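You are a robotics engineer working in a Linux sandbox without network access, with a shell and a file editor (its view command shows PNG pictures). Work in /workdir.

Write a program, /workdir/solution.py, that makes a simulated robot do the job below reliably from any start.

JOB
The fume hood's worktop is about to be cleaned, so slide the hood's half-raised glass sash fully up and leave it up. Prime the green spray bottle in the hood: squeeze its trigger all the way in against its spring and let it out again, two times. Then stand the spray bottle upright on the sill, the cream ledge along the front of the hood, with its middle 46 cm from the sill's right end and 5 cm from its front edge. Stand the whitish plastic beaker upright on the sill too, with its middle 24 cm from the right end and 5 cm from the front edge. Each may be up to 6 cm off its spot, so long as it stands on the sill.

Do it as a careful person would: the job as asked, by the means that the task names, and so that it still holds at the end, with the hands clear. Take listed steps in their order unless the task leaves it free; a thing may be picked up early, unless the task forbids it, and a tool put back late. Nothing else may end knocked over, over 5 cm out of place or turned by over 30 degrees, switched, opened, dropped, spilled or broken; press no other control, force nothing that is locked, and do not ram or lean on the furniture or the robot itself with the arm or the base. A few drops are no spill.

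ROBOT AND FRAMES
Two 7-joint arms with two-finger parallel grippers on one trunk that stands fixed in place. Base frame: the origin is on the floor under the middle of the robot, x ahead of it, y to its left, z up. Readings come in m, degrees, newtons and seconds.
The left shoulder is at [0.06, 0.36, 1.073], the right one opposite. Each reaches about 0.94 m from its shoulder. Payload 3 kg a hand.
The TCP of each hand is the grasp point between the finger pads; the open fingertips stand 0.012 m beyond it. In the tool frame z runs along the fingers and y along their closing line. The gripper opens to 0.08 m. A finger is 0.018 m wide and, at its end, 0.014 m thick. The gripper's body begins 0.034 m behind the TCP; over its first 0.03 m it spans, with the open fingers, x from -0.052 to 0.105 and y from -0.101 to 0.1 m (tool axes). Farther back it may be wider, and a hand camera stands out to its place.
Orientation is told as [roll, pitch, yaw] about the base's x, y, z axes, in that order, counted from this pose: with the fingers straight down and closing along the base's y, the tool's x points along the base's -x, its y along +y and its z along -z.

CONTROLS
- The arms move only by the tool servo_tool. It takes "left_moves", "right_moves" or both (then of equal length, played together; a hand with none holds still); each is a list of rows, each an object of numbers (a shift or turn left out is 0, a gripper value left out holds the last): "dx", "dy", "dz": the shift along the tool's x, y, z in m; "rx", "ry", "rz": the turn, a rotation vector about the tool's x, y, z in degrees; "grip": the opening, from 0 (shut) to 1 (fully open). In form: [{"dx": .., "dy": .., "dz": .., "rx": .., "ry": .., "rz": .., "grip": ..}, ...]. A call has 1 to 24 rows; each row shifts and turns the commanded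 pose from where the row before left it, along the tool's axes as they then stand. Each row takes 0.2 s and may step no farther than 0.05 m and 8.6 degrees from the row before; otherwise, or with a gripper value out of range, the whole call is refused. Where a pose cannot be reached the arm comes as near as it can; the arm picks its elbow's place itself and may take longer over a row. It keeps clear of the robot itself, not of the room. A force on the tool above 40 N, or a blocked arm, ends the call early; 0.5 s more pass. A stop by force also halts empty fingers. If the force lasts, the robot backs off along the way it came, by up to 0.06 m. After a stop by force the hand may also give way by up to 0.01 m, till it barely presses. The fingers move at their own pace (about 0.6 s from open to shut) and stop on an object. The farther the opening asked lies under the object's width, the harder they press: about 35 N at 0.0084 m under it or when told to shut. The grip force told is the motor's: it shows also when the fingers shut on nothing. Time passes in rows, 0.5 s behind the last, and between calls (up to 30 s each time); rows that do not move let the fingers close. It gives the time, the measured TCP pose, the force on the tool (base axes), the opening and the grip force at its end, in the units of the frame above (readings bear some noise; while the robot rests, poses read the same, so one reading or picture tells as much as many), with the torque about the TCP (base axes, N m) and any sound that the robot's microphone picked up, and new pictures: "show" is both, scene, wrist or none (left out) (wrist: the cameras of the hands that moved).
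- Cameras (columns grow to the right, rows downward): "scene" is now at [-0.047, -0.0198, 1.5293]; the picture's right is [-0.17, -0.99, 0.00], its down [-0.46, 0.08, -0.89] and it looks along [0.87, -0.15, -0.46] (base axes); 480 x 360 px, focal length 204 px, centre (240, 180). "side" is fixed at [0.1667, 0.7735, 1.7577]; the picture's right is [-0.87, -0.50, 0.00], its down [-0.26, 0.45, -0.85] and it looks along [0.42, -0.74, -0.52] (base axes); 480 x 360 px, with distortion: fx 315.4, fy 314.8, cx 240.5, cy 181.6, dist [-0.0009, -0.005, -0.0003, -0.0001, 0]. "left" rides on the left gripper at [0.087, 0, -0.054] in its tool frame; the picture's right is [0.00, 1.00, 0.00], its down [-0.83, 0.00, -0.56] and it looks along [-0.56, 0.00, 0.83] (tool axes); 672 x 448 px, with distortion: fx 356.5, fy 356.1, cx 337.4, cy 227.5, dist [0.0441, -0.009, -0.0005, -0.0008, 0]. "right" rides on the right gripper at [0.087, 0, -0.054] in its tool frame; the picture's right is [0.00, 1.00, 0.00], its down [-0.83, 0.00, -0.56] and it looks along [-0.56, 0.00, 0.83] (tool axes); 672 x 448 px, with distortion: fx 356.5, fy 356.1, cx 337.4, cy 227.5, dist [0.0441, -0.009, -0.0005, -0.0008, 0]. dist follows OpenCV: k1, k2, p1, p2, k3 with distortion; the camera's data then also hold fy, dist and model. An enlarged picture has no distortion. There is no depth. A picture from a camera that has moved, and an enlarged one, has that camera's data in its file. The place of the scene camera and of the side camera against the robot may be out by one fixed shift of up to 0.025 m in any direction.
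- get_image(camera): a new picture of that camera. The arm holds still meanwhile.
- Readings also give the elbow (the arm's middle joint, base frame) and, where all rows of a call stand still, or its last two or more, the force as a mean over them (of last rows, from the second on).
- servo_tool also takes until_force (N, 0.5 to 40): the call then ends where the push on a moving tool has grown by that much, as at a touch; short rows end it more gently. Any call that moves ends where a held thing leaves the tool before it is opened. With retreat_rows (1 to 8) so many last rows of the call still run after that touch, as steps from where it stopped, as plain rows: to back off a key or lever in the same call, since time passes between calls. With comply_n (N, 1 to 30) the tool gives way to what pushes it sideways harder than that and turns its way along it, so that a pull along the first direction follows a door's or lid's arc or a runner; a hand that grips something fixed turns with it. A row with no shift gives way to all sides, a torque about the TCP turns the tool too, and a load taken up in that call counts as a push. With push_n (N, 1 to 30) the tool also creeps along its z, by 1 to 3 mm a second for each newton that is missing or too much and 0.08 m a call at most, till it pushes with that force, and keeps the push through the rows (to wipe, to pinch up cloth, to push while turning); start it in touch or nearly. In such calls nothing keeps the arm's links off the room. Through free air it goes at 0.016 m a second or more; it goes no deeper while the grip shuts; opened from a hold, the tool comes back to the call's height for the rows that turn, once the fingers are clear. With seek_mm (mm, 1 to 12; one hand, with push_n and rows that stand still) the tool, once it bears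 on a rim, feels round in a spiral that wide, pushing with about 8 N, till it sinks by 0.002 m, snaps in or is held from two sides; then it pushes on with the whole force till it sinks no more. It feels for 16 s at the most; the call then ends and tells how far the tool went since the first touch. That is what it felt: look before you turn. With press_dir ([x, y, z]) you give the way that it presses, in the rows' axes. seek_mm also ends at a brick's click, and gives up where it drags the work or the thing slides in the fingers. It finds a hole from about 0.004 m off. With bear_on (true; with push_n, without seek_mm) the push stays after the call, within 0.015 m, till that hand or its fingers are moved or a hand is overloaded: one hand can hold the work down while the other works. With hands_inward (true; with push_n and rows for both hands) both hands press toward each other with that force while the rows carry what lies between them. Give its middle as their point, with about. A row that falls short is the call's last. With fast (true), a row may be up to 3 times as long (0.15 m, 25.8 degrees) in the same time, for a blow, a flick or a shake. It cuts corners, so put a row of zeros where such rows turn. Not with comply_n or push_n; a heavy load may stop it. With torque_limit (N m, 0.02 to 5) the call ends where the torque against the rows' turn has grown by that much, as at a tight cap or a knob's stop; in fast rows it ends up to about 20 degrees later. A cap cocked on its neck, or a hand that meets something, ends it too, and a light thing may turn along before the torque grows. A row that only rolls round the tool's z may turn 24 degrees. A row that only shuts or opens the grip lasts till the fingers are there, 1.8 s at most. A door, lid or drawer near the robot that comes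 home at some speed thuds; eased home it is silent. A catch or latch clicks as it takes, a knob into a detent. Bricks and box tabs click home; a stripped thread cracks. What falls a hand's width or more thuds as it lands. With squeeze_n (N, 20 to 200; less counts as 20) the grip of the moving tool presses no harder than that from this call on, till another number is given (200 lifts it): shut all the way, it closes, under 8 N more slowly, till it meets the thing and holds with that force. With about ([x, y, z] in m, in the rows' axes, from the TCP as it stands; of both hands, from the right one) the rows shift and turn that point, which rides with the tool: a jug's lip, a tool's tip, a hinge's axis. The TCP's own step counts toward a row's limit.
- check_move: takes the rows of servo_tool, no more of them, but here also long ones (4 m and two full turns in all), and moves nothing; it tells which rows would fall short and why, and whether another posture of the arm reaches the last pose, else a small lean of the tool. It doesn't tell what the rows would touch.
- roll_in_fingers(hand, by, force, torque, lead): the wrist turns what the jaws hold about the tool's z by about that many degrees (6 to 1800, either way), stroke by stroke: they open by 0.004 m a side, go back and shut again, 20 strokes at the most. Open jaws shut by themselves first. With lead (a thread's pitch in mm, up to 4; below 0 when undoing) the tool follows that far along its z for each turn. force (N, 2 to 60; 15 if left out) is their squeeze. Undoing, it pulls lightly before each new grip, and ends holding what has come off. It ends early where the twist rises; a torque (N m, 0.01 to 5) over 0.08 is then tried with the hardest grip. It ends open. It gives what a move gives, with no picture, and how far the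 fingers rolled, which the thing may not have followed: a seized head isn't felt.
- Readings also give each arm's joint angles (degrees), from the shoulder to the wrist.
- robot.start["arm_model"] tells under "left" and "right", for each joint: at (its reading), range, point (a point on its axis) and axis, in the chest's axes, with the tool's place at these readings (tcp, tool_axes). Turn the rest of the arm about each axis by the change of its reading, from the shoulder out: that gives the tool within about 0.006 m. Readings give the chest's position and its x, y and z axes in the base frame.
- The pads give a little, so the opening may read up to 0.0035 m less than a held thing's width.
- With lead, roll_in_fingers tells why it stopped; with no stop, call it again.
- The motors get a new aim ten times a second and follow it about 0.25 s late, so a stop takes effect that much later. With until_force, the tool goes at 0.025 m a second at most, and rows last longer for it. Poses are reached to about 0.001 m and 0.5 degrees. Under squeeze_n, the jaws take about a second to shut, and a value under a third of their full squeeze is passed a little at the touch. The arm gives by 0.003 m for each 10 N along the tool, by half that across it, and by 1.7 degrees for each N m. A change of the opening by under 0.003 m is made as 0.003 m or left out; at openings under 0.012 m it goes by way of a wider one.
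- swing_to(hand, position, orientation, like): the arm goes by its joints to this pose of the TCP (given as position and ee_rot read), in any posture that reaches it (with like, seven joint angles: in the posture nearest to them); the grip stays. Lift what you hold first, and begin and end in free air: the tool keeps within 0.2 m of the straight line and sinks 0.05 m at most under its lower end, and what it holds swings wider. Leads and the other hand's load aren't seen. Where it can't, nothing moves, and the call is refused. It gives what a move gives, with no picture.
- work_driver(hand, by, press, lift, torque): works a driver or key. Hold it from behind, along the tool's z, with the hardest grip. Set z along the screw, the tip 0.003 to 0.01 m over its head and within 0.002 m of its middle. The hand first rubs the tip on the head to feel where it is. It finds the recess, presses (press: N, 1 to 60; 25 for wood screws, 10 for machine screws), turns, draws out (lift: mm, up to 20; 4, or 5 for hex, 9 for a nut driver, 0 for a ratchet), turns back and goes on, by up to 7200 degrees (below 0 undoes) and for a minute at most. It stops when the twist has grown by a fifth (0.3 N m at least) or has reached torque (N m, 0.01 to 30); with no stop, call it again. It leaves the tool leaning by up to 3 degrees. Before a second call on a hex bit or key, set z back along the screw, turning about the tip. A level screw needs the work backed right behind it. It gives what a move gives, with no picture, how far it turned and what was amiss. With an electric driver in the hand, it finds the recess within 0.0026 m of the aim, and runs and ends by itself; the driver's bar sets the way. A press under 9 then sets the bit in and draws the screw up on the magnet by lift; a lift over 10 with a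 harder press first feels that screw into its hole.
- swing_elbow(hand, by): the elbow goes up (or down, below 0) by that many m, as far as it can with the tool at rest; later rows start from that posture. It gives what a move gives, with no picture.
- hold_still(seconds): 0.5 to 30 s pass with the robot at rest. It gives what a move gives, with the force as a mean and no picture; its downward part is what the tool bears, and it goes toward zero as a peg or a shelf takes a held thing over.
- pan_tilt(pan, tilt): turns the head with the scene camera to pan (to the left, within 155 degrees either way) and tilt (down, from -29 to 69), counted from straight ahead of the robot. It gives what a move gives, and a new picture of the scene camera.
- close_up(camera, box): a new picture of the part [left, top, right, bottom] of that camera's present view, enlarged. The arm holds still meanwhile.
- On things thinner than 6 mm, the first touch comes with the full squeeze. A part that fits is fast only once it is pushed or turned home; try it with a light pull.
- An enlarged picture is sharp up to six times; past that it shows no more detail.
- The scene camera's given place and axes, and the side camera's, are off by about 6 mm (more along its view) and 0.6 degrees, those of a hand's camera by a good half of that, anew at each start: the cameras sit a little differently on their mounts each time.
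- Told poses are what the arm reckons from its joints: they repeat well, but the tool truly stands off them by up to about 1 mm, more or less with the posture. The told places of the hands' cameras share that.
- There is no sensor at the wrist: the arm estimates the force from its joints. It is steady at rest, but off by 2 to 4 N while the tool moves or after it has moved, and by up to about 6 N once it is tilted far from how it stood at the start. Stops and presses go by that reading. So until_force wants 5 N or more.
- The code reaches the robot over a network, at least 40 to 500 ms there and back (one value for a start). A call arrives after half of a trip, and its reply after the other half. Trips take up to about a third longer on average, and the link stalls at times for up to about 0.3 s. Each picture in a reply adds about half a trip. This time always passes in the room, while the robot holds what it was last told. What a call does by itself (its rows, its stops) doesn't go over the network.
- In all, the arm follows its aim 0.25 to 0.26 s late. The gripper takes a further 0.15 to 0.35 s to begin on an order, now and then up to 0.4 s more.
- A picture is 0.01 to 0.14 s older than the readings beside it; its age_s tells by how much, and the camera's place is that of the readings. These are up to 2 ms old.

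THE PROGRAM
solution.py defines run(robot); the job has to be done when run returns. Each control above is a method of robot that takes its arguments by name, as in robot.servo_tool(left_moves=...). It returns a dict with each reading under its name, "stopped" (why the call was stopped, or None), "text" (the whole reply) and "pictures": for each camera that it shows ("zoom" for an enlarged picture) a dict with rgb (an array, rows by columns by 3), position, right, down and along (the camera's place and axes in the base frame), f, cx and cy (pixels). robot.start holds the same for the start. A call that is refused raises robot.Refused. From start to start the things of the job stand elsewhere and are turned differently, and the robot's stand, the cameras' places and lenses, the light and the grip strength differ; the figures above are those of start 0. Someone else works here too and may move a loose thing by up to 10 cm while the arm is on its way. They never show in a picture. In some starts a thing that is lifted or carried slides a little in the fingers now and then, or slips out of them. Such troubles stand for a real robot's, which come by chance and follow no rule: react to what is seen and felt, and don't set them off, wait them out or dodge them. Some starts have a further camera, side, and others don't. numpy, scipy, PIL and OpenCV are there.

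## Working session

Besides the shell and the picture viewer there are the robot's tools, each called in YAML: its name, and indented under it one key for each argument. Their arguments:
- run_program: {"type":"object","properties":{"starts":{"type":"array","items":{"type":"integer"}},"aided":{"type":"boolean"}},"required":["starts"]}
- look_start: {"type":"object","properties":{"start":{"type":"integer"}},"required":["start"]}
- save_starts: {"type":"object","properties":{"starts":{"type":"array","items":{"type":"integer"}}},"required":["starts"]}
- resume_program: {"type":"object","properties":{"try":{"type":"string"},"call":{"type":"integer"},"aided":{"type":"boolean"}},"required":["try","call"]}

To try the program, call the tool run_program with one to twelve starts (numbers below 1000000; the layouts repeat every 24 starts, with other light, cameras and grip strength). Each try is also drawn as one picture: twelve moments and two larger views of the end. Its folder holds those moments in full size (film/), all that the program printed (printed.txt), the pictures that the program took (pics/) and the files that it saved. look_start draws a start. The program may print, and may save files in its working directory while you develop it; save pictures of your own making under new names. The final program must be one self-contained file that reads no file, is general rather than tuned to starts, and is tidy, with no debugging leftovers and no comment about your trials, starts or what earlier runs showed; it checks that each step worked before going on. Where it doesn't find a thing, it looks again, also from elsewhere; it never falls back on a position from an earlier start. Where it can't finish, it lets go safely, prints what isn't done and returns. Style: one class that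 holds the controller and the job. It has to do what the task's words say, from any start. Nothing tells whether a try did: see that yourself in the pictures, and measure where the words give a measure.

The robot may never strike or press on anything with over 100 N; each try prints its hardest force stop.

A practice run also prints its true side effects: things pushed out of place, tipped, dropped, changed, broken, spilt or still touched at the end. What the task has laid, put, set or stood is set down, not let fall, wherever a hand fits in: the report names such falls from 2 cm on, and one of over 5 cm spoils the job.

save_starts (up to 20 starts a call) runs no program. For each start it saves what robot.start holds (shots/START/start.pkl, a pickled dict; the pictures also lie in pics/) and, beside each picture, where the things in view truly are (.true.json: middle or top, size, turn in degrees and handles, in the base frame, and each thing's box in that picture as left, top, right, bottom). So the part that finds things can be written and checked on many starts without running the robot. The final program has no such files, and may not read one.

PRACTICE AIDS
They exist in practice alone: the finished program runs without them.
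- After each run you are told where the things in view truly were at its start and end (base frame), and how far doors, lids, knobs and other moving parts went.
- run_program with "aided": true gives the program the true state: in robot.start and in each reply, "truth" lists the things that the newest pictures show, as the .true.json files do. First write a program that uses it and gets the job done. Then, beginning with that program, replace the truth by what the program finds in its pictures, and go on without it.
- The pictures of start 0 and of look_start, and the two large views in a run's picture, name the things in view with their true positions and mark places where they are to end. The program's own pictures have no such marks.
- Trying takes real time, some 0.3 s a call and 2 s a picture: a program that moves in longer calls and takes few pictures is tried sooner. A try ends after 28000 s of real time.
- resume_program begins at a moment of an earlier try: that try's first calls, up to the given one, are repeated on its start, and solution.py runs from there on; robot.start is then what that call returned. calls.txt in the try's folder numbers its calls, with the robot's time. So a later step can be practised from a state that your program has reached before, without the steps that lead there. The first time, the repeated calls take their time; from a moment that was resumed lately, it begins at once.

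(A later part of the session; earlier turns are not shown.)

View /workdir/tmp/a.png

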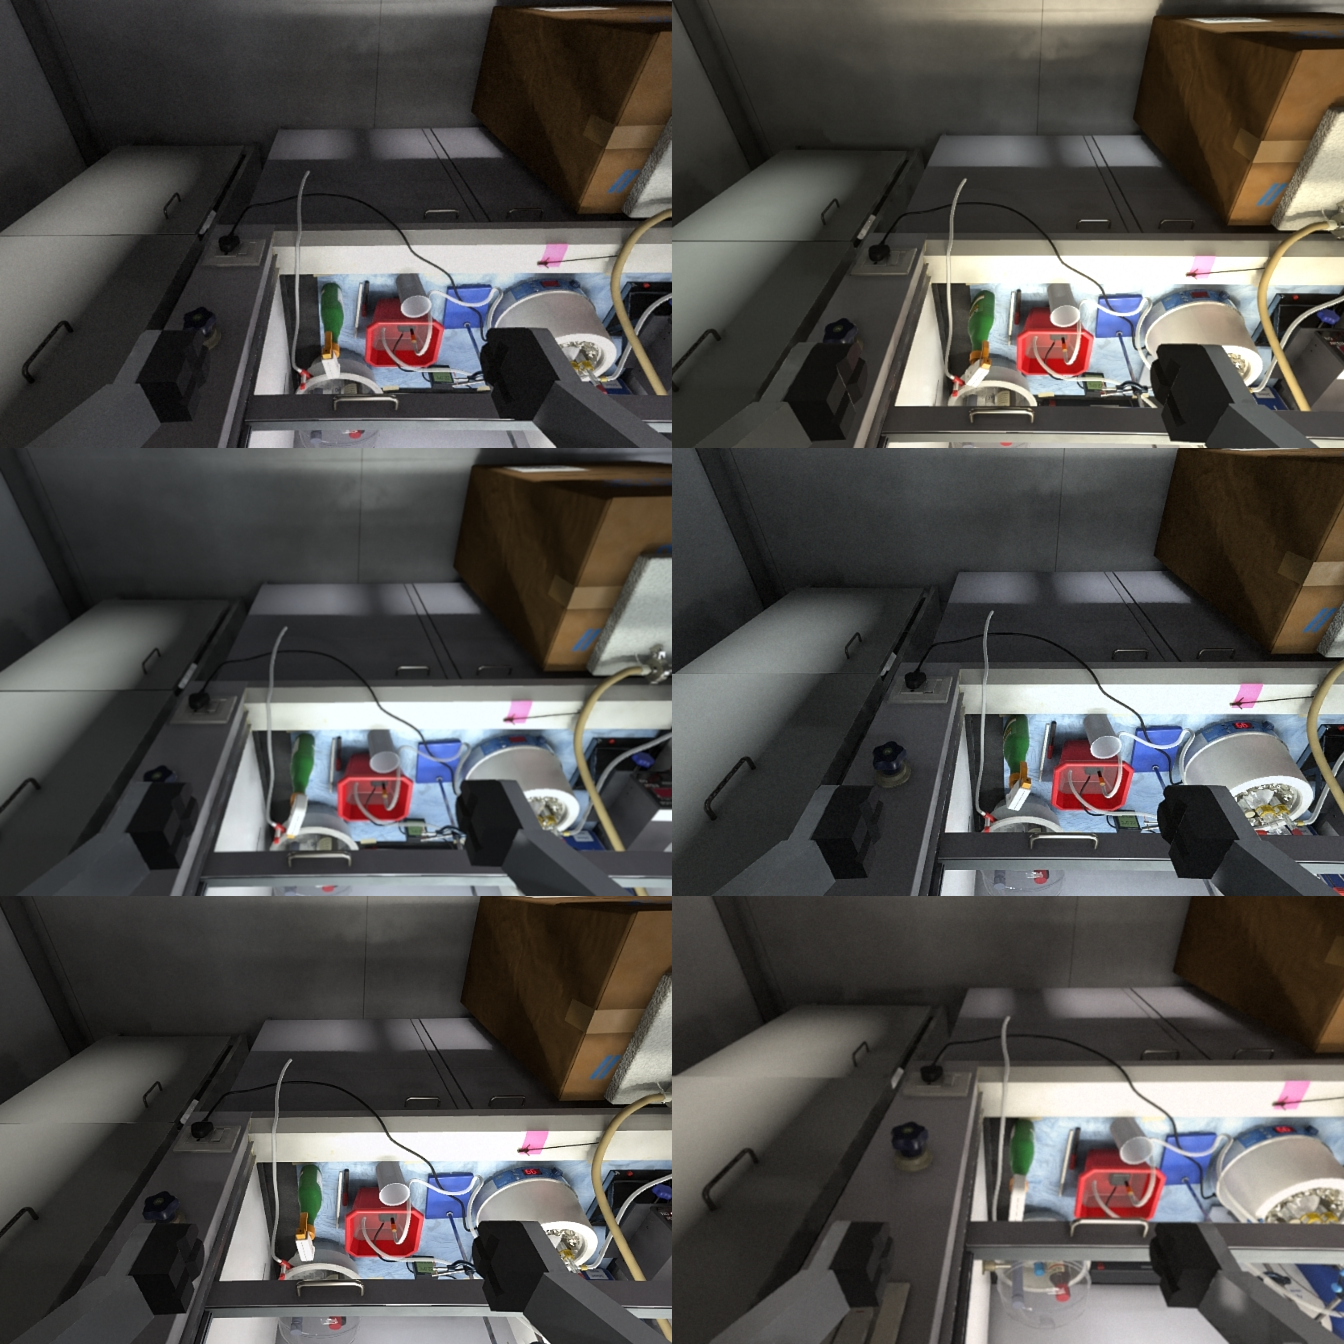

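```bash
cd /workdir; python3 -c "
import pickle,cv2,numpy as np
ims=[]
for s in [5,13,19,22,21,10]:
    d=pickle.load(open(f'shots/{s}/start.pkl','rb'))
    ims.append(d['pictures']['scene']['rgb'][:,:,::-1])
cv2.imwrite('tmp/a.png',np.vstack([np.hstack(ims[i:i+3]) for i in (0,3)]))
d=pickle.load(open(f'shots/22/start.pkl','rb'))
print(d['text'])
cv2.imwrite('tmp/b.png',np.hstack([d['pictures'][c]['rgb'][:,:,::-1] for c in ('right','left')]))
for s in range(40):
    d=pickle.load(open(f'shots/{s}/start.pkl','rb'))
    print(s,[(c,p['f'],p['rgb'].shape[:2]) for c,p in d['pictures'].items()], d['left_position'], d['left_ee_rot'],d['right_ee_rot'],d['right_joint angles'])
"
```

```text
t: 0.0
left_position: [0.3397, 0.3599, 1.497]
left_ee_rot: [0.0, 0.0, 0.0]
left_ft_force: [0.0, 0.0, 0.0]
left_torque: [0.0, 0.0, 0.0]
left_width: 0.0801
left_gripper_force: 0.0
left_joint angles: [3.4, -23.7, -1.8, 74.0, -0.9, 129.6, 1.2]
left_elbow: [0.009, 0.366, 1.3959]
right_position: [0.2684, -0.3107, 1.4964]
right_ee_rot: [0.0, 0.2, -0.1]
right_ft_force: [0.0, 0.0, 0.0]
right_torque: [0.0, 0.0, 0.0]
right_width: 0.0801
right_gripper_force: 0.1
right_joint angles: [1.3, -32.9, 4.5, 80.2, 3.4, 132.8, 7.5]
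right_elbow: [-0.043, -0.3559, 1.3829]
chest position: [0.0001, 0.0001, 1.073]
chest axes: [[1.0, 0.0, 0.0], [0.0, 1.0, 0.0], [0.0, 0.0, 1.0]]
head pan, tilt: [-43.9, 25.8]
0 [('scene', 203.5, (360, 480)), ('right', 356.5, (448, 672)), ('left', 356.5, (448, 672)), ('side', 315.4, (360, 480))] [0.32, 0.101, 1.4968] [0.0, 0.0, 0.0] [0.0, 0.0, 0.0] [36.1, -10.8, 5.9, 61.9, 1.5, 128.8, 42.8]
1 [('scene', 195.7, (360, 480)), ('right', 356.5, (448, 672)), ('left', 356.5, (448, 672)), ('side', 313.0, (360, 480))] [0.3297, 0.0612, 1.4967] [0.0, 0.1, -0.1] [0.0, 0.0, 0.0] [28.0, -19.8, 7.1, 70.6, 3.1, 129.0, 36.6]
2 [('scene', 232.1, (360, 480)), ('right', 356.5, (448, 672)), ('left', 356.5, (448, 672)), ('side', 382.8, (360, 480))] [0.3156, 0.5322, 1.4966] [0.0, 0.0, 0.0] [0.0, 0.3, -0.4] [30.6, -17.9, 6.3, 68.9, 2.7, 129.0, 38.7]
3 [('scene', 217.6, (360, 480)), ('right', 356.5, (448, 672)), ('left', 356.5, (448, 672)), ('side', 312.0, (360, 480))] [0.3015, 0.1474, 1.4975] [0.0, -0.1, 0.0] [0.0, 0.1, 0.0] [34.5, -16.9, 4.3, 68.1, 1.7, 128.7, 39.7]
4 [('scene', 193.4, (360, 480)), ('right', 356.5, (448, 672)), ('left', 356.5, (448, 672)), ('side', 315.4, (360, 480))] [0.3176, 0.1076, 1.4966] [0.0, 0.0, 0.0] [0.0, 0.0, 0.0] [34.2, -19.7, 3.4, 70.7, 1.5, 129.0, 38.4]
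5 [('scene', 215.1, (360, 480)), ('right', 356.5, (448, 672)), ('left', 356.5, (448, 672)), ('side', 333.0, (360, 480))] [0.3007, 0.15, 1.4971] [0.0, 0.0, 0.0] [-0.1, 0.1, -0.1] [43.5, -7.0, 1.6, 57.8, 0.2, 129.3, 45.4]
6 [('scene', 186.5, (360, 480)), ('right', 356.5, (448, 672)), ('left', 356.5, (448, 672)), ('side', 483.7, (360, 480))] [0.3066, 0.1369, 1.4971] [0.0, 0.0, 0.0] [0.1, -0.1, 0.0] [30.2, -15.8, 7.7, 66.8, 2.7, 128.7, 39.3]
7 [('scene', 227.1, (360, 480)), ('right', 356.5, (448, 672)), ('left', 356.5, (448, 672)), ('side', 483.7, (360, 480))] [0.3109, 0.1269, 1.497] [0.0, 0.0, 0.0] [0.0, 0.0, 0.0] [25.7, -23.4, 6.8, 73.5, 3.5, 129.7, 34.2]
8 [('scene', 186.7, (360, 480)), ('right', 356.5, (448, 672)), ('left', 356.5, (448, 672)), ('side', 383.5, (360, 480))] [0.316, 0.1119, 1.4975] [-0.1, -0.1, -0.1] [0.1, -0.1, 0.1] [33.8, -16.2, 5.1, 67.4, 1.9, 128.7, 39.9]
9 [('scene', 179.6, (360, 480)), ('right', 356.5, (448, 672)), ('left', 356.5, (448, 672)), ('side', 301.8, (360, 480))] [0.3291, 0.0676, 1.4968] [0.0, 0.0, 0.0] [0.1, 0.0, 0.0] [22.7, -22.0, 9.1, 72.3, 4.5, 129.4, 33.9]
10 [('scene', 195.4, (360, 480)), ('right', 356.5, (448, 672)), ('left', 356.5, (448, 672)), ('side', 483.7, (360, 480))] [0.3206, 0.1002, 1.497] [0.0, 0.0, 0.0] [-0.1, 0.2, 0.1] [22.0, -24.1, 8.4, 74.0, 4.5, 130.0, 32.4]
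11 [('scene', 215.5, (360, 480)), ('right', 356.5, (448, 672)), ('left', 356.5, (448, 672)), ('side', 483.7, (360, 480))] [0.3181, 0.1099, 1.4974] [-0.2, -0.1, -0.1] [0.0, -0.1, -0.2] [29.7, -16.1, 7.9, 67.1, 2.7, 128.7, 39.1]
12 [('scene', 186.8, (360, 480)), ('right', 356.5, (448, 672)), ('left', 356.5, (448, 672)), ('side', 311.2, (360, 480))] [0.3129, 0.1224, 1.4967] [0.0, 0.0, 0.0] [0.0, 0.0, 0.0] [30.3, -16.4, 7.3, 67.5, 2.6, 128.8, 39.0]
13 [('scene', 220.0, (360, 480)), ('right', 356.5, (448, 672)), ('left', 356.5, (448, 672)), ('side', 483.7, (360, 480))] [0.3269, 0.0766, 1.4973] [0.0, 0.0, 0.1] [0.0, 0.0, 0.0] [27.8, -18.9, 7.6, 69.8, 3.2, 128.9, 37.1]
14 [('scene', 214.2, (360, 480)), ('right', 356.5, (448, 672)), ('left', 356.5, (448, 672)), ('side', 447.7, (360, 480))] [0.3024, 0.1462, 1.4969] [0.0, 0.0, 0.0] [0.0, 0.2, 0.0] [38.3, -14.1, 2.8, 65.4, 1.0, 128.8, 41.7]
15 [('scene', 182.1, (360, 480)), ('right', 356.5, (448, 672)), ('left', 356.5, (448, 672)), ('side', 445.3, (360, 480))] [0.3245, 0.0874, 1.4962] [0.1, 0.1, 0.0] [0.0, 0.0, -0.1] [28.6, -17.5, 7.7, 68.5, 3.0, 128.8, 38.0]
16 [('scene', 183.9, (360, 480)), ('right', 356.5, (448, 672)), ('left', 356.5, (448, 672)), ('side', 331.0, (360, 480))] [0.3146, 0.1153, 1.497] [0.0, 0.0, -0.1] [0.0, 0.0, 0.0] [29.8, -15.7, 7.9, 66.8, 2.8, 128.7, 39.2]
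17 [('scene', 190.5, (360, 480)), ('right', 356.5, (448, 672)), ('left', 356.5, (448, 672)), ('side', 330.9, (360, 480))] [0.3139, 0.1199, 1.4968] [0.0, 0.0, 0.0] [0.0, 0.0, 0.0] [28.2, -18.3, 7.7, 69.3, 3.1, 128.9, 37.4]
18 [('scene', 179.1, (360, 480)), ('right', 356.5, (448, 672)), ('left', 356.5, (448, 672)), ('side', 483.7, (360, 480))] [0.3071, 0.544, 1.4964] [0.0, 0.0, 0.0] [0.0, 0.0, 0.0] [26.1, -21.8, 7.3, 72.3, 3.5, 129.3, 35.1]
19 [('scene', 226.1, (360, 480)), ('right', 356.5, (448, 672)), ('left', 356.5, (448, 672)), ('side', 455.3, (360, 480))] [0.2877, 0.1739, 1.4971] [0.0, 0.0, 0.1] [0.1, 0.0, 0.0] [31.0, -10.6, 9.8, 61.6, 2.3, 128.8, 42.1]
20 [('scene', 218.9, (360, 480)), ('right', 356.5, (448, 672)), ('left', 356.5, (448, 672)), ('side', 308.9, (360, 480))] [0.3192, 0.1038, 1.4972] [0.0, 0.0, 0.0] [0.0, 0.0, 0.1] [28.0, -19.8, 7.1, 70.6, 3.1, 129.1, 36.6]
21 [('scene', 235.4, (360, 480)), ('right', 356.5, (448, 672)), ('left', 356.5, (448, 672)), ('side', 483.7, (360, 480))] [0.3146, 0.1191, 1.4972] [0.0, 0.0, 0.1] [0.1, 0.0, 0.0] [29.3, -7.8, 12.9, 58.3, 2.3, 129.3, 43.6]
22 [('scene', 195.0, (360, 480)), ('right', 356.5, (448, 672)), ('left', 356.5, (448, 672)), ('side', 483.7, (360, 480))] [0.3397, 0.3599, 1.497] [0.0, 0.0, 0.0] [0.0, 0.2, -0.1] [1.3, -32.9, 4.5, 80.2, 3.4, 132.8, 7.5]
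23 [('scene', 215.6, (360, 480)), ('right', 356.5, (448, 672)), ('left', 356.5, (448, 672)), ('side', 483.7, (360, 480))] [0.3069, 0.1366, 1.4967] [0.0, 0.0, 0.0] [0.0, 0.1, 0.2] [27.1, -20.4, 7.4, 71.1, 3.4, 129.2, 36.0]
24 [('scene', 240.9, (360, 480)), ('right', 356.5, (448, 672)), ('left', 356.5, (448, 672)), ('side', 347.8, (360, 480))] [0.3076, 0.134, 1.4971] [0.0, 0.1, -0.1] [0.0, 0.1, 0.1] [34.1, -20.0, 3.5, 71.0, 1.5, 129.0, 38.2]
25 [('scene', 233.3, (360, 480)), ('right', 356.5, (448, 672)), ('left', 356.5, (448, 672)), ('side', 308.5, (360, 480))] [0.3313, 0.0542, 1.4971] [0.0, 0.0, 0.0] [-0.1, 0.1, -0.1] [24.3, -19.1, 9.6, 69.9, 4.0, 129.0, 36.0]
26 [('scene', 198.6, (360, 480)), ('right', 356.5, (448, 672)), ('left', 356.5, (448, 672)), ('side', 318.7, (360, 480))] [0.3258, 0.0811, 1.4967] [0.0, 0.0, -0.1] [0.0, 0.0, -0.2] [25.8, -21.3, 7.7, 71.8, 3.6, 129.2, 35.4]
27 [('scene', 245.8, (360, 480)), ('right', 356.5, (448, 672)), ('left', 356.5, (448, 672)), ('side', 365.8, (360, 480))] [0.3111, 0.1267, 1.4966] [0.1, 0.1, 0.0] [0.0, 0.0, 0.1] [32.0, -19.0, 5.2, 70.1, 2.2, 128.9, 38.2]
28 [('scene', 243.5, (360, 480)), ('right', 356.5, (448, 672)), ('left', 356.5, (448, 672)), ('side', 467.7, (360, 480))] [0.3281, 0.0699, 1.4964] [0.1, 0.0, 0.0] [0.1, 0.0, -0.1] [34.1, -21.3, 2.8, 72.2, 1.5, 129.0, 37.8]
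29 [('scene', 240.0, (360, 480)), ('right', 356.5, (448, 672)), ('left', 356.5, (448, 672)), ('side', 299.8, (360, 480))] [0.377, 0.1631, 1.4963] [0.1, 0.1, 0.0] [0.0, 0.0, 0.0] [37.5, -2.4, 9.1, 52.1, 0.5, 130.3, 46.9]
30 [('scene', 213.9, (360, 480)), ('right', 356.5, (448, 672)), ('left', 356.5, (448, 672)), ('side', 308.1, (360, 480))] [0.3223, 0.0961, 1.4969] [0.0, 0.0, 0.0] [0.0, 0.0, -0.1] [26.2, -11.9, 12.6, 62.7, 3.3, 128.9, 40.8]
31 [('scene', 191.2, (360, 480)), ('right', 356.5, (448, 672)), ('left', 356.5, (448, 672)), ('side', 483.7, (360, 480))] [0.3216, 0.0961, 1.4972] [0.0, 0.0, 0.0] [0.0, -0.1, -0.1] [29.6, -17.3, 7.3, 68.3, 2.7, 128.8, 38.4]
32 [('scene', 212.6, (360, 480)), ('right', 356.5, (448, 672)), ('left', 356.5, (448, 672)), ('side', 321.5, (360, 480))] [0.3139, 0.1209, 1.497] [0.0, 0.0, 0.1] [0.0, 0.0, 0.0] [28.7, -22.4, 5.6, 72.8, 2.8, 129.4, 35.6]
33 [('scene', 231.7, (360, 480)), ('right', 356.5, (448, 672)), ('left', 356.5, (448, 672)), ('side', 307.4, (360, 480))] [0.3181, 0.1071, 1.4968] [0.0, 0.1, 0.0] [0.0, 0.0, 0.1] [22.2, -27.4, 6.9, 76.4, 4.1, 130.7, 30.9]
34 [('scene', 196.9, (360, 480)), ('right', 356.5, (448, 672)), ('left', 356.5, (448, 672)), ('side', 414.6, (360, 480))] [0.3223, 0.0949, 1.4964] [0.0, 0.0, 0.0] [0.0, -0.1, 0.0] [25.6, -23.7, 6.7, 73.9, 3.5, 129.6, 34.0]
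35 [('scene', 190.6, (360, 480)), ('right', 356.5, (448, 672)), ('left', 356.5, (448, 672)), ('side', 331.7, (360, 480))] [0.3057, 0.1408, 1.4968] [0.0, 0.0, 0.1] [0.1, -0.1, 0.1] [30.1, -15.2, 8.0, 66.2, 2.7, 128.7, 39.4]
36 [('scene', 209.2, (360, 480)), ('right', 356.5, (448, 672)), ('left', 356.5, (448, 672)), ('side', 442.4, (360, 480))] [0.3275, 0.0746, 1.4966] [0.0, 0.0, 0.0] [-0.1, 0.0, -0.1] [32.5, -18.2, 5.1, 69.3, 2.0, 128.9, 38.7]
37 [('scene', 195.2, (360, 480)), ('right', 356.5, (448, 672)), ('left', 356.5, (448, 672)), ('side', 483.7, (360, 480))] [0.3126, 0.1226, 1.517] [0.0, 0.0, 0.0] [0.0, 0.0, 0.0] [25.5, -24.3, 6.5, 74.3, 3.4, 129.8, 33.7]
38 [('scene', 240.2, (360, 480)), ('right', 356.5, (448, 672)), ('left', 356.5, (448, 672)), ('side', 322.6, (360, 480))] [0.3178, 0.1088, 1.4973] [0.0, -0.1, 0.0] [0.1, 0.0, 0.0] [35.4, -18.9, 3.0, 70.0, 1.4, 128.8, 39.1]
39 [('scene', 196.1, (360, 480)), ('right', 356.5, (448, 672)), ('left', 356.5, (448, 672)), ('side', 483.7, (360, 480))] [0.3272, 0.0751, 1.4968] [0.0, 0.0, 0.0] [0.0, 0.0, 0.0] [29.8, -15.8, 7.9, 66.9, 2.8, 128.7, 39.1]
```

View /workdir/tmp/a.png

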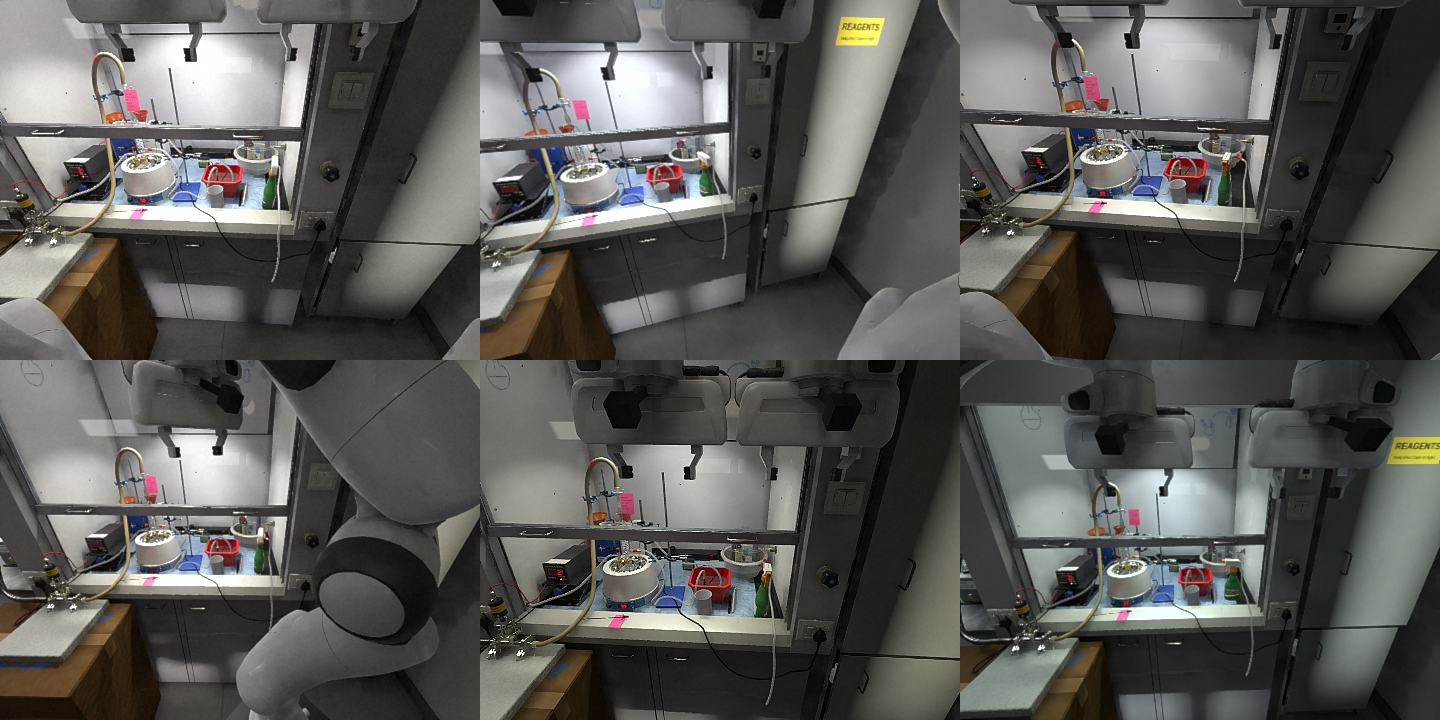

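View /workdir/tmp/b.png

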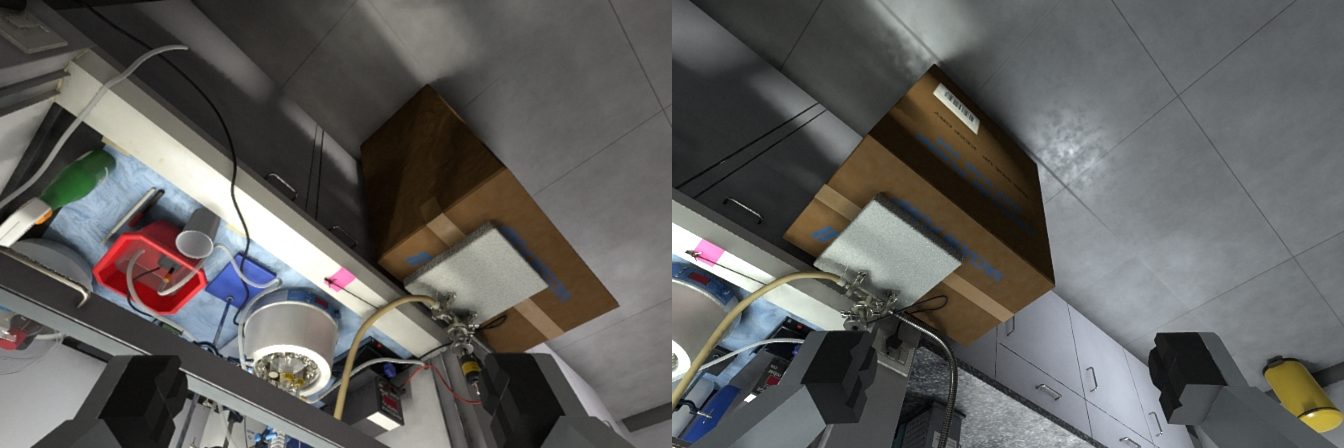

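```bash
cd /workdir; cat > base.py <<'E'
import numpy as np, cv2, pickle, json, time
from scipy.spatial.transform import Rotation as Rot, Slerp
R0=np.diag([-1.,1,-1])
def rpy2R(r): return Rot.from_euler('xyz',r,degrees=True).as_matrix()@R0
def R2rpy(R): return Rot.from_matrix(R@R0).as_euler('xyz',degrees=True)
def rz(a): return Rot.from_euler('z',a,degrees=True).as_matrix()
def aim(yaw,pitch,roll=0):
    "fingers point at heading yaw, pitch down; camera on top at roll 0"
    y,p=np.radians([yaw,pitch])
    z=np.array([np.cos(y)*np.cos(p),np.sin(y)*np.cos(p),-np.sin(p)])
    x=np.array([np.cos(y)*np.sin(p),np.sin(y)*np.sin(p),np.cos(p)])
    return np.column_stack([x,np.cross(z,x),z])@rz(roll)
def rotm(a,t):
    K=np.array([[0,-a[2],a[1]],[a[2],0,-a[0]],[-a[1],a[0],0]])
    return np.eye(3)+np.sin(t)*K+(1-np.cos(t))*K@K
class Arm:
    def __init__(s,m,chest):
        s.at=np.radians(m['at']); s.rng=np.radians(m['range']); s.pt=np.array(m['point'])+chest
        s.ax=np.array(m['axis']); s.ax/=np.linalg.norm(s.ax,axis=1)[:,None]
        s.tcp=np.array(m['tcp'])+chest; s.R=Rot.from_matrix(np.array(m['tool_axes']).T).as_matrix()
    def fk(s,q):
        R=np.eye(3);t=np.zeros(3);P=[];A=[]
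        for i in range(7):
            P.append(R@s.pt[i]+t);A.append(R@s.ax[i])
            Ri=rotm(s.ax[i],q[i]-s.at[i]); t=t+R@(s.pt[i]-Ri@s.pt[i]); R=R@Ri
        return R@s.tcp+t,R@s.R,np.array(P),np.array(A)
    def ik(s,p,R,q,it=60,margin=0.05):
        q=np.array(q,float)
        for _ in range(it):
            p1,R1,P,A=s.fk(q)
            e=np.r_[p-p1,0.3*Rot.from_matrix(R@R1.T).as_rotvec()]
            if np.linalg.norm(e)<2e-4: break
            J=np.vstack([np.cross(A,p1-P).T,0.3*A.T])
            dq=J.T@np.linalg.solve(J@J.T+1e-4*np.eye(6),e)
            dq*=min(1,0.3/np.abs(dq).max())
            q=np.clip(q+dq,s.rng[:,0]+margin,s.rng[:,1]-margin)
        return q,np.linalg.norm(e)
def proj(c,P):
    P=np.atleast_2d(P)-c['position']
    x,y,z=P@c['right'],P@c['down'],P@c['along']; x=x/z;y=y/z
    if 'dist' in c and c['dist'] is not None:
        k1,k2,p1,p2,k3=c['dist']; r=x*x+y*y; g=1+k1*r+k2*r*r+k3*r**3
        x,y=x*g+2*p1*x*y+p2*(r+2*x*x),y*g+p1*(r+2*y*y)+2*p2*x*y
    return np.c_[c['cx']+c['f']*x,c['cy']+c.get('fy',c['f'])*y]
def rays(c,uv):
    uv=np.atleast_2d(uv).astype(float)
    K=np.array([[c['f'],0,c['cx']],[0,c.get('fy',c['f']),c['cy']],[0,0,1]])
    n=cv2.undistortPoints(uv[:,None],K,np.array(c.get('dist',np.zeros(5)),float))[:,0]
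    d=n[:,:1]*np.array(c['right'])+n[:,1:]*np.array(c['down'])+np.array(c['along'])
    return d/np.linalg.norm(d,axis=1)[:,None]
def load(f):
    c=json.load(open(f[:-4]+'.json')); c={k:(np.array(v) if isinstance(v,list) else v) for k,v in c.items()}
    c['rgb']=cv2.imread(f)[:,:,::-1].copy(); return c
class Ctl:
    def __init__(s,robot): s.r=robot; s.last=robot.start; s.truth={}; s.note(robot.start)
    def note(s,o):
        s.last={**s.last,**o}
        t=o.get('truth')
        if t:
            for k in (t['things'] if isinstance(t,dict) and 'things' in t else t): s.truth[k['name']]=k
        return o
    def pose(s,h): return np.array(s.last[h+'_position']),rpy2R(s.last[h+'_ee_rot'])
    def rows(s,h,way,step=0.04,turn=7,grip=None):
        p,R=s.pose(h); rows=[]
        for p1,R1 in way:
            if R1 is None: R1=R
            rv=Rot.from_matrix(R.T@R1).as_rotvec(degrees=True)
            n=int(max(1,np.ceil(np.linalg.norm(p1-p)/step),np.ceil(np.linalg.norm(rv)/turn)))
            for i in range(n):
                d=R.T@(p1-p)/n; r=rv/n
                rows.append(dict(zip(('dx','dy','dz','rx','ry','rz'),map(float,np.r_[d,r]))))
                R=R@Rot.from_rotvec(r,degrees=True).as_matrix()
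            p=np.array(p1)
        if grip is not None: rows[0]['grip']=grip
        return rows
    def move(s,h,p,R=None,step=0.04,turn=7,grip=None,**kw):
        rows=s.rows(h,[(np.array(p,float),R)],step,turn,grip)
        for i in range(0,len(rows),24):
            o=s.note(s.r.servo_tool(**{h+'_moves':rows[i:i+24]},**kw))
            if o['stopped']: break
        s.show(h,'move',o,p); return o
    def show(s,h,w,o,p=None):
        print(w,h,'t',o['t'],'p',o[h+'_position'],'err',None if p is None else np.round((np.array(o[h+'_position'])-p)*1000,1),'F',o[h+'_ft_force'],'w',o[h+'_width'],o[h+'_gripper_force'],'q',o[h+'_joint angles'],o['stopped'])
    def swing(s,h,p,R,like=None):
        kw={} if like is None else {'like':[float(x) for x in like]}
        o=s.note(s.r.swing_to(hand=h,position=[float(x) for x in p],orientation=[float(x) for x in R2rpy(R)],**kw)); s.show(h,'swing',o,p); return o
    def grip(s,h,g,**kw):
        o=s.note(s.r.servo_tool(**{h+'_moves':[{'grip':g}]},**kw)); s.show(h,'grip',o); return o
    def pic(s,c): return s.note(s.r.get_image(camera=c))['pictures'][c]
    def zoom(s,c,box): return s.note(s.r.close_up(camera=c,box=[int(b) for b in box]))['pictures']['zoom']
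    def zoom_at(s,c,pic,P,half):
        u=proj(pic,P)[0]; d=np.linalg.norm(P-pic['position']); r=half*pic['f']/d; H,W=pic['rgb'].shape[:2]
        return s.zoom(c,[max(0,u[0]-r),max(0,u[1]-r),min(W,u[0]+r),min(H,u[1]+r)])
E
cat > t1.py <<'E'
from base import *
d=pickle.load(open('shots/0/start.pkl','rb'))
a=Arm(d['arm_model']['right'],np.array(d['chest position']))
rng=np.random.default_rng(0)
def sols(p,R,n=30):
    out=[]
    for i in range(n):
        q0=rng.uniform(a.rng[:,0],a.rng[:,1])*0.6; q0[1]=abs(q0[1]); q0[3]=abs(q0[3])+.3
        q,e=a.ik(np.array(p),R,q0)
        if e<1e-3: out.append(np.r_[np.degrees(q),a.fk(q)[2][3]*100].round(0))
    return out
np.set_printoptions(suppress=True,linewidth=200)
for p,R in [([0.719,-0.076,1.267],aim(0,0,90)),([0.719,-0.076,1.267],aim(0,0,-90)),([0.87,-0.13,1.05],aim(0,15)),([0.6,-0.13,1.15],aim(0,0))]:
    print(p); 
    for s in sorted(sols(p,R,14),key=lambda s:-s[-1]): print(s)
E
python3 t1.py
```

```text
[0.719, -0.076, 1.267]
[  28.    6.   -2.  105. -126.   32.   41.   16.  -31.  138.]
[   6.    6.   21.  105. -126.   34.   39.   17.  -32.  138.]
[  27.    6.   -2.  105. -126.   32.   41.   16.  -31.  138.]
[  66.    8.  -43.  104. -125.   29.   44.   15.  -29.  138.]
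[  78.   10.  -57.  103. -124.   27.   46.   15.  -28.  138.]
[ -17.    7.   45.  105. -127.   36.   37.   17.  -33.  138.]
[  20.    6.    6.  105. -126.   33.   40.   16.  -31.  138.]
[  88.   14.  -69.  103. -123.   23.   49.   14.  -26.  137.]
[  92.   18.  -75.  102. -123.   20.   53.   14.  -24.  137.]
[-86. -56.  88. 115.  -0. -22. -34.  12. -10. 125.]
[-86. -59.  84. 114. -11. -22. -21.  13.  -9. 124.]
[0.719, -0.076, 1.267]
[  34.    6.   -9.  105. -126.   32. -139.   16.  -31.  138.]
[ 90.  41. -72. 109.  44. -26.  91.  14. -13. 129.]
[-87. -65.  89.  92. 138.  -1.  17.  13.  -7. 121.]
[ -89.  -68.   75.  110.  -39.  -25. -166.   14.   -8.  121.]
[-87. -70.  87.  95. 130.   3.  29.  13.  -6. 119.]
[ -41.   81.  107.  114. -161.   76. -192.   34.  -50.  115.]
[0.87, -0.13, 1.05]
[ -12.   46.   38.   81. -135.   31.  -64.   34.  -37.  125.]
[  44.   52.  -47.   68. -127.    0.  -16.   30.  -20.  122.]
[  46.   54.  -50.   66. -130.   -1.  -11.   30.  -20.  122.]
[  51.   58.  -46.   87.   21.  -21. -157.   29.  -17.  119.]
[ 52.  65. -55.  57. 161.  -8.  70.  30. -16. 116.]
[-128.  -65.  125.   57.  161.   -8.   70.   30.  -16.  116.]
[ 53.  66. -55.  59. 151.  -7.  81.  30. -15. 116.]
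[ 52.  65. -55.  57. 161.  -8.  70.  30. -16. 116.]
[ 60.  73. -65.  67. 128.  -0. 116.  28. -13. 113.]
[ -34.   79.   83.   86. -154.   51.  -94.   36.  -47.  112.]
[0.6, -0.13, 1.15]
[  17.  -10.   12.  138. -138.   45.  -30.    8.  -34.  140.]
[  65.  -12.  -35.  139. -139.   51.  -37.   10.  -38.  140.]
[  35.  -10.   -5.  138. -138.   47.  -32.    9.  -35.  140.]
[  51.  -11.  -21.  138. -139.   49.  -34.    9.  -37.  140.]
[ 130.   33. -108.  133. -141.   27.   -3.    2.  -19.  135.]
[ 119.   59. -101.  127. -160.   13.   38.    0.   -9.  125.]
[-65. -86.  84. 127. 161.  13. 102.   0.  -4. 110.]
[-65. -86.  84. 127. 161.  13. 102.   0.  -4. 110.]
[-65. -86.  84. 127. 161.  13. 102.   0.  -4. 110.]
[115.  92. -96. 128. 155.  15. 114.   0.  -4. 107.]
[115.  93. -96. 129. 153.  16. 116.   0.  -4. 106.]
```

```bash
cd /workdir; cat > mk.sh <<'E'
#!/bin/bash
cat base.py $1 > solution.py
E
chmod +x mk.sh; cat > e1.py <<'E'
def run(robot):
    c=Ctl(robot)
    print(type(robot.start.get('truth')), robot.start.get('truth'))
    B=np.array(c.truth['bench cleaner bottle']['centre']); K=np.array(c.truth['plastic beaker']['centre']); Hd=np.array(c.truth['hood sash']['handles'][0])
    c.move('left',[0.28,0.42,1.5])
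    print(c.last['text'])
    p=c.pic('right'); c.zoom_at('right',p,B,0.16); c.zoom_at('right',p,Hd,0.12)
    c.swing('right',[B[0]-0.32,B[1],1.12],aim(0,20),like=[20,0,10,130,-140,45,-30])
    p=c.pic('right'); c.zoom_at('right',p,B,0.14); c.zoom_at('right',p,B+[0,0,.07],0.07); c.zoom_at('right',p,K,0.12)
    c.move('right',[B[0]-0.25,B[1]+0.2,1.10],aim(-35,20))
    p=c.pic('right'); c.zoom_at('right',p,B,0.14); c.zoom_at('right',p,B+[0,0,.07],0.07)
    c.move('right',[B[0]-0.3,B[1]+0.15,1.2],aim(0,0))
    p=c.pic('right'); c.zoom_at('right',p,Hd,0.1)
    p=c.pic('scene'); c.zoom_at('scene',p,B+[0,0.15,0],0.35)
E
./mk.sh e1.py
```

```text
(no output)
```

run_program:
  starts: [10]
  aided: true

```text
start 10: the program ran to its end; ended at 12 s after 18 calls; force stops 0; side effects: none; picture: runs/003_start10/film.png
truly, at the start (base frame, m): hood sash middle [0.709, 0.2, 1.601], slid to 0.24 (shut 0.0, open 0.4); bench cleaner bottle middle [0.832, -0.19, 1.009], turned -92.0 degrees; bench cleaner bottle trigger middle [0.834, -0.159, 1.077], turned to -0.0 degrees (shut 0.0, open 20.0); hood sill top [0.714, 0.1, 0.918], turned -90.0 degrees; plastic beaker middle [0.784, 0.008, 0.945], turned -90.0 degrees; hood light switch middle [0.641, -0.373, 1.403], turned to 8.0 degrees (shut -8.0, open 8.0); pink sash note middle [0.705, 0.228, 1.364], turned -90.0 degrees; hood fan switch middle [0.641, -0.397, 1.403], turned to 8.0 degrees (shut -8.0, open 8.0)
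truly, at the end (base frame, m): hood sash middle [0.709, 0.2, 1.601], slid to 0.24 (shut 0.0, open 0.4); bench cleaner bottle middle [0.832, -0.19, 1.009], turned -92.0 degrees; bench cleaner bottle trigger middle [0.834, -0.159, 1.077], turned to -0.0 degrees (shut 0.0, open 20.0); hood sill top [0.714, 0.1, 0.918], turned -90.0 degrees; plastic beaker middle [0.784, 0.008, 0.945], turned -90.0 degrees; nitrogen knob middle [0.615, -0.378, 1.177], turned to 0.0 degrees (shut 0.0, open 180.0); pink sash note middle [0.705, 0.228, 1.364], turned -90.0 degrees; mantle cord middle [0.717, -0.068, 0.85]; water feed hose middle [0.835, 0.136, 0.997]; hood light switch middle [0.641, -0.373, 1.403], turned to 8.0 degrees (shut -8.0, open 8.0); mantle socket switch middle [0.641, -0.36, 0.959], turned to 5.7 degrees (shut -8.0, open 8.0); hood fan switch middle [0.641, -0.397, 1.403], turned to 8.0 degrees (shut -8.0, open 8.0); red marker middle [0.847, -0.095, 0.903], turned -92.0 degrees; side clamp screw middle [0.93, 0.109, 1.072], turned to 0.0 degrees (shut 0.0, open 180.0); mantle plug middle [0.639, -0.393, 0.944], turned -90.0 degrees
truly, parts that move: hood sash slides from 0 (shut) to 400 (open) mm: 240 at the start, 240 to 240 on the way, 240 at the end; bench cleaner bottle trigger turns from 0 (shut) to 20 (open) degrees: -0 at the start, -0 to -0 on the way, -0 at the end; hood light switch turns from -8 (shut) to 8 (open) degrees: 8 at the start, 8 to 8 on the way, 8 at the end; hood fan switch turns from -8 (shut) to 8 (open) degrees: 8 at the start, 8 to 8 on the way, 8 at the end; nitrogen knob turns from 0 (shut) to 180 (open) degrees: 0 at the start, 0 to 0 on the way, 0 at the end; mantle socket switch turns from -8 (shut) to 8 (open) degrees: -7.8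 at the start, -8.2 to 5.7 on the way, 5.7 at the end; side clamp screw turns from 0 (shut) to 180 (open) degrees: 0 at the start, 0 to 0 on the way, 0 at the end; side clamp slides from -143 (shut) to 352 (open) mm: -0 at the start, -0 to -0 on the way, -0 at the end
t': 0, 'foot_top_z': [0.896, 1.121]}, {'name': 'bench cleaner bottle trigger', 'centre': [0.834, -0.159, 1.077], 'handles': [[0.834, -0.152, 1.071]], 'moves': 'turns', 'axis': [-1.0, 0.04, 0.0], 'pivot': [0.833, -0.163, 1.099], 'now': -0.0, 'shut_open': [0.0, 20.0]}, {'name': 'hood sill', 'top': [0.714, 0.1, 0.918], 'size': [0.6, 0.06], 'yaw': -90.0}, {'name': 'plastic beaker', 'centre': [0.784, 0.008, 0.945], 'size': [0.068, 0.065, 0.094], 'yaw': -90.0, 'tilt': 3, 'foot_top_z': [0.896, 0.994]}, {'name': 'hood light switch', 'centre': [0.641, -0.373, 1.403], 'handles': [[0.638, -0.373, 1.403]], 'moves': 'turns', 'axis': [0.0, -1.0, 0.0], 'pivot': [0.641, -0.373, 1.403], 'now': 8.0, 'shut_open': [-8.0, 8.0]}, {'name': 'pink sash note', 'centre': [0.705, 0.228, 1.364], 'size': [0.041, 0.062, 0.004], 'yaw': -90.0, 'tilt': 90, 'foot_top_z': [1.332, 1.396]}, {'name': 'hood fan switch', 'centre': [0.641, -0.397, 1.403], 'handles': [[0.638, -0.397, 1.403]], 'moves': 'turns', 'axis': [0.0, -1.0, 0.0], 'pivot': [0.641, -0.397, 1.403], 'now': 8.0, 'shut_open': [-8.0, 8.0]}]
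move left t 2.5 p [0.2789, 0.4197, 1.4996] err [-1.1 -0.3 -0.4] F [0.7, -0.2, -1.1] w 0.0799 0.1 q [28.3, -33.8, -16.3, 77.4, -12.4, 134.6, 5.8] None
t: 2.5
left_position: [0.2789, 0.4197, 1.4996]
left_ee_rot: [-0.2, 0.0, 0.0]
left_ft_force: [0.7, -0.2, -1.1]
left_torque: [0.01, 0.07, 0.05]
left_width: 0.0799
left_gripper_force: 0.1
left_joint angles: [28.3, -33.8, -16.3, 77.4, -12.4, 134.6, 5.8]
left_elbow: [-0.026, 0.4331, 1.3802]
right_position: [0.2797, -0.1867, 1.4962]
right_ee_rot: [-0.1, 0.2, 0.1]
right_ft_force: [0.3, -1.4, 0.4]
right_torque: [0.15, 0.01, -0.02]
right_width: 0.0799
right_gripper_force: 0.0
right_joint angles: [22.0, -24.1, 8.4, 74.0, 4.5, 130.0, 32.4]
right_elbow: [0.005, -0.3689, 1.395]
left joints allow a turn about the tool's z of: [320.0, -230.0]
chest position: [-0.0, -0.0002, 1.0729]
chest axes: [[1.0, 0.0, 0.0], [0.0, 1.0, 0.0002], [0.0, -0.0002, 1.0]]
head pan, tilt: [-1.2, 18.7]
heard: click, click, click, click
swing right t 6.8 p [0.5113, -0.1901, 1.1203] err [-0.7 -0.1  0.3] F [-1.3, 1.8, 1.1] w 0.0799 0.1 q [19.4, -26.8, 1.3, 150.7, -122.0, 22.9, -48.1] None
move right t 9.3 p [0.5819, 0.0102, 1.1001] err [-0.1  0.2  0.1] F [-2.9, 0.7, -0.9] w 0.0799 0.0 q [30.6, 16.3, 22.9, 108.0, -79.4, 80.4, -58.3] None
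move right t 11.7 p [0.5323, -0.0399, 1.1999] err [ 0.3  0.1 -0.1] F [-4.1, 2.3, -1.3] w 0.0799 0.0 q [24.9, -15.1, 17.4, 136.9, -118.5, 48.7, -44.7] None
```

```bash
cd /workdir; ls runs/003_start10 runs/003_start10/pics; cat runs/003_start10/calls.txt; cat > mont.py <<'E'
import sys,cv2,numpy as np
out=sys.argv[1]; n=int(sys.argv[2]); W=int(sys.argv[3]); fs=sys.argv[4:]
ims=[cv2.imread(f) for f in fs]
H=max(int(i.shape[0]*W/max(i.shape[:2])) for i in ims)
T=[]
for f,i in zip(fs,ims):
    s=W/max(i.shape[:2]); i=cv2.resize(i,None,fx=s,fy=s,interpolation=cv2.INTER_AREA if s<1 else cv2.INTER_CUBIC)
    t=np.zeros((H,W,3),np.uint8); t[:i.shape[0],:i.shape[1]]=i[:H,:W]; 
    p=f.split('/'); cv2.putText(t,(p[1][:16]+' ' if len(p)>2 else '')+p[-1][:-4],(3,14),0,0.45,(0,255,255),1); T.append(t)
while len(T)%n: T.append(np.zeros_like(T[0]))
cv2.imwrite(out,np.vstack([np.hstack(T[i:i+n]) for i in range(0,len(T),n)]))
E
python3 mont.py tmp/a.png 3 600 $(ls runs/003_start10/pics/*zoom*.png); python3 mont.py tmp/b.png 2 672 $(ls runs/003_start10/pics/*right.png | tail -4); python3 -c "
import cv2,glob
for f in sorted(glob.glob('runs/003_start10/pics/*.png')): print(f,cv2.imread(f).shape)"
```

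```text
runs/003_start10:
calls.txt
film
film.png
pics
printed.txt
solution.py

runs/003_start10/pics:
000_left.json
000_left.png
000_right.json
000_right.png
000_scene.json
000_scene.png
000_side.json
000_side.png
002_right.json
002_right.png
003_zoom.json
003_zoom.png
004_zoom.json
004_zoom.png
007_right.json
007_right.png
008_zoom.json
008_zoom.png
009_zoom.json
009_zoom.png
010_zoom.json
010_zoom.png
012_right.json
012_right.png
013_zoom.json
013_zoom.png
014_zoom.json
014_zoom.png
016_right.json
016_right.png
018_zoom.json
018_zoom.png
019_scene.json
019_scene.png
020_zoom.json
020_zoom.png
1 2.5 s servo_tool
2 2.6 s get_image
3 2.8 s close_up
4 2.9 s close_up
5 6.8 s swing_to
6 6.9 s get_image
7 7.1 s close_up
8 7.2 s close_up
9 7.4 s close_up
10 9.3 s servo_tool
11 9.4 s get_image
12 9.6 s close_up
13 9.8 s close_up
14 11.7 s servo_tool
15 11.8 s get_image
16 12.0 s close_up
17 12.2 s get_image
18 12.4 s close_up
runs/003_start10/pics/000_left.png (448, 672, 3)
runs/003_start10/pics/000_right.png (448, 672, 3)
runs/003_start10/pics/000_scene.png (360, 480, 3)
runs/003_start10/pics/000_side.png (360, 480, 3)
runs/003_start10/pics/002_right.png (448, 672, 3)
runs/003_start10/pics/003_zoom.png (448, 672, 3)
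runs/003_start10/pics/004_zoom.png (448, 672, 3)
runs/003_start10/pics/007_right.png (448, 672, 3)
runs/003_start10/pics/008_zoom.png (448, 672, 3)
runs/003_start10/pics/009_zoom.png (448, 672, 3)
runs/003_start10/pics/010_zoom.png (448, 672, 3)
runs/003_start10/pics/012_right.png (448, 672, 3)
runs/003_start10/pics/013_zoom.png (448, 672, 3)
runs/003_start10/pics/014_zoom.png (448, 672, 3)
runs/003_start10/pics/016_right.png (448, 672, 3)
runs/003_start10/pics/018_zoom.png (448, 672, 3)
runs/003_start10/pics/019_scene.png (360, 480, 3)
runs/003_start10/pics/020_zoom.png (360, 480, 3)
```

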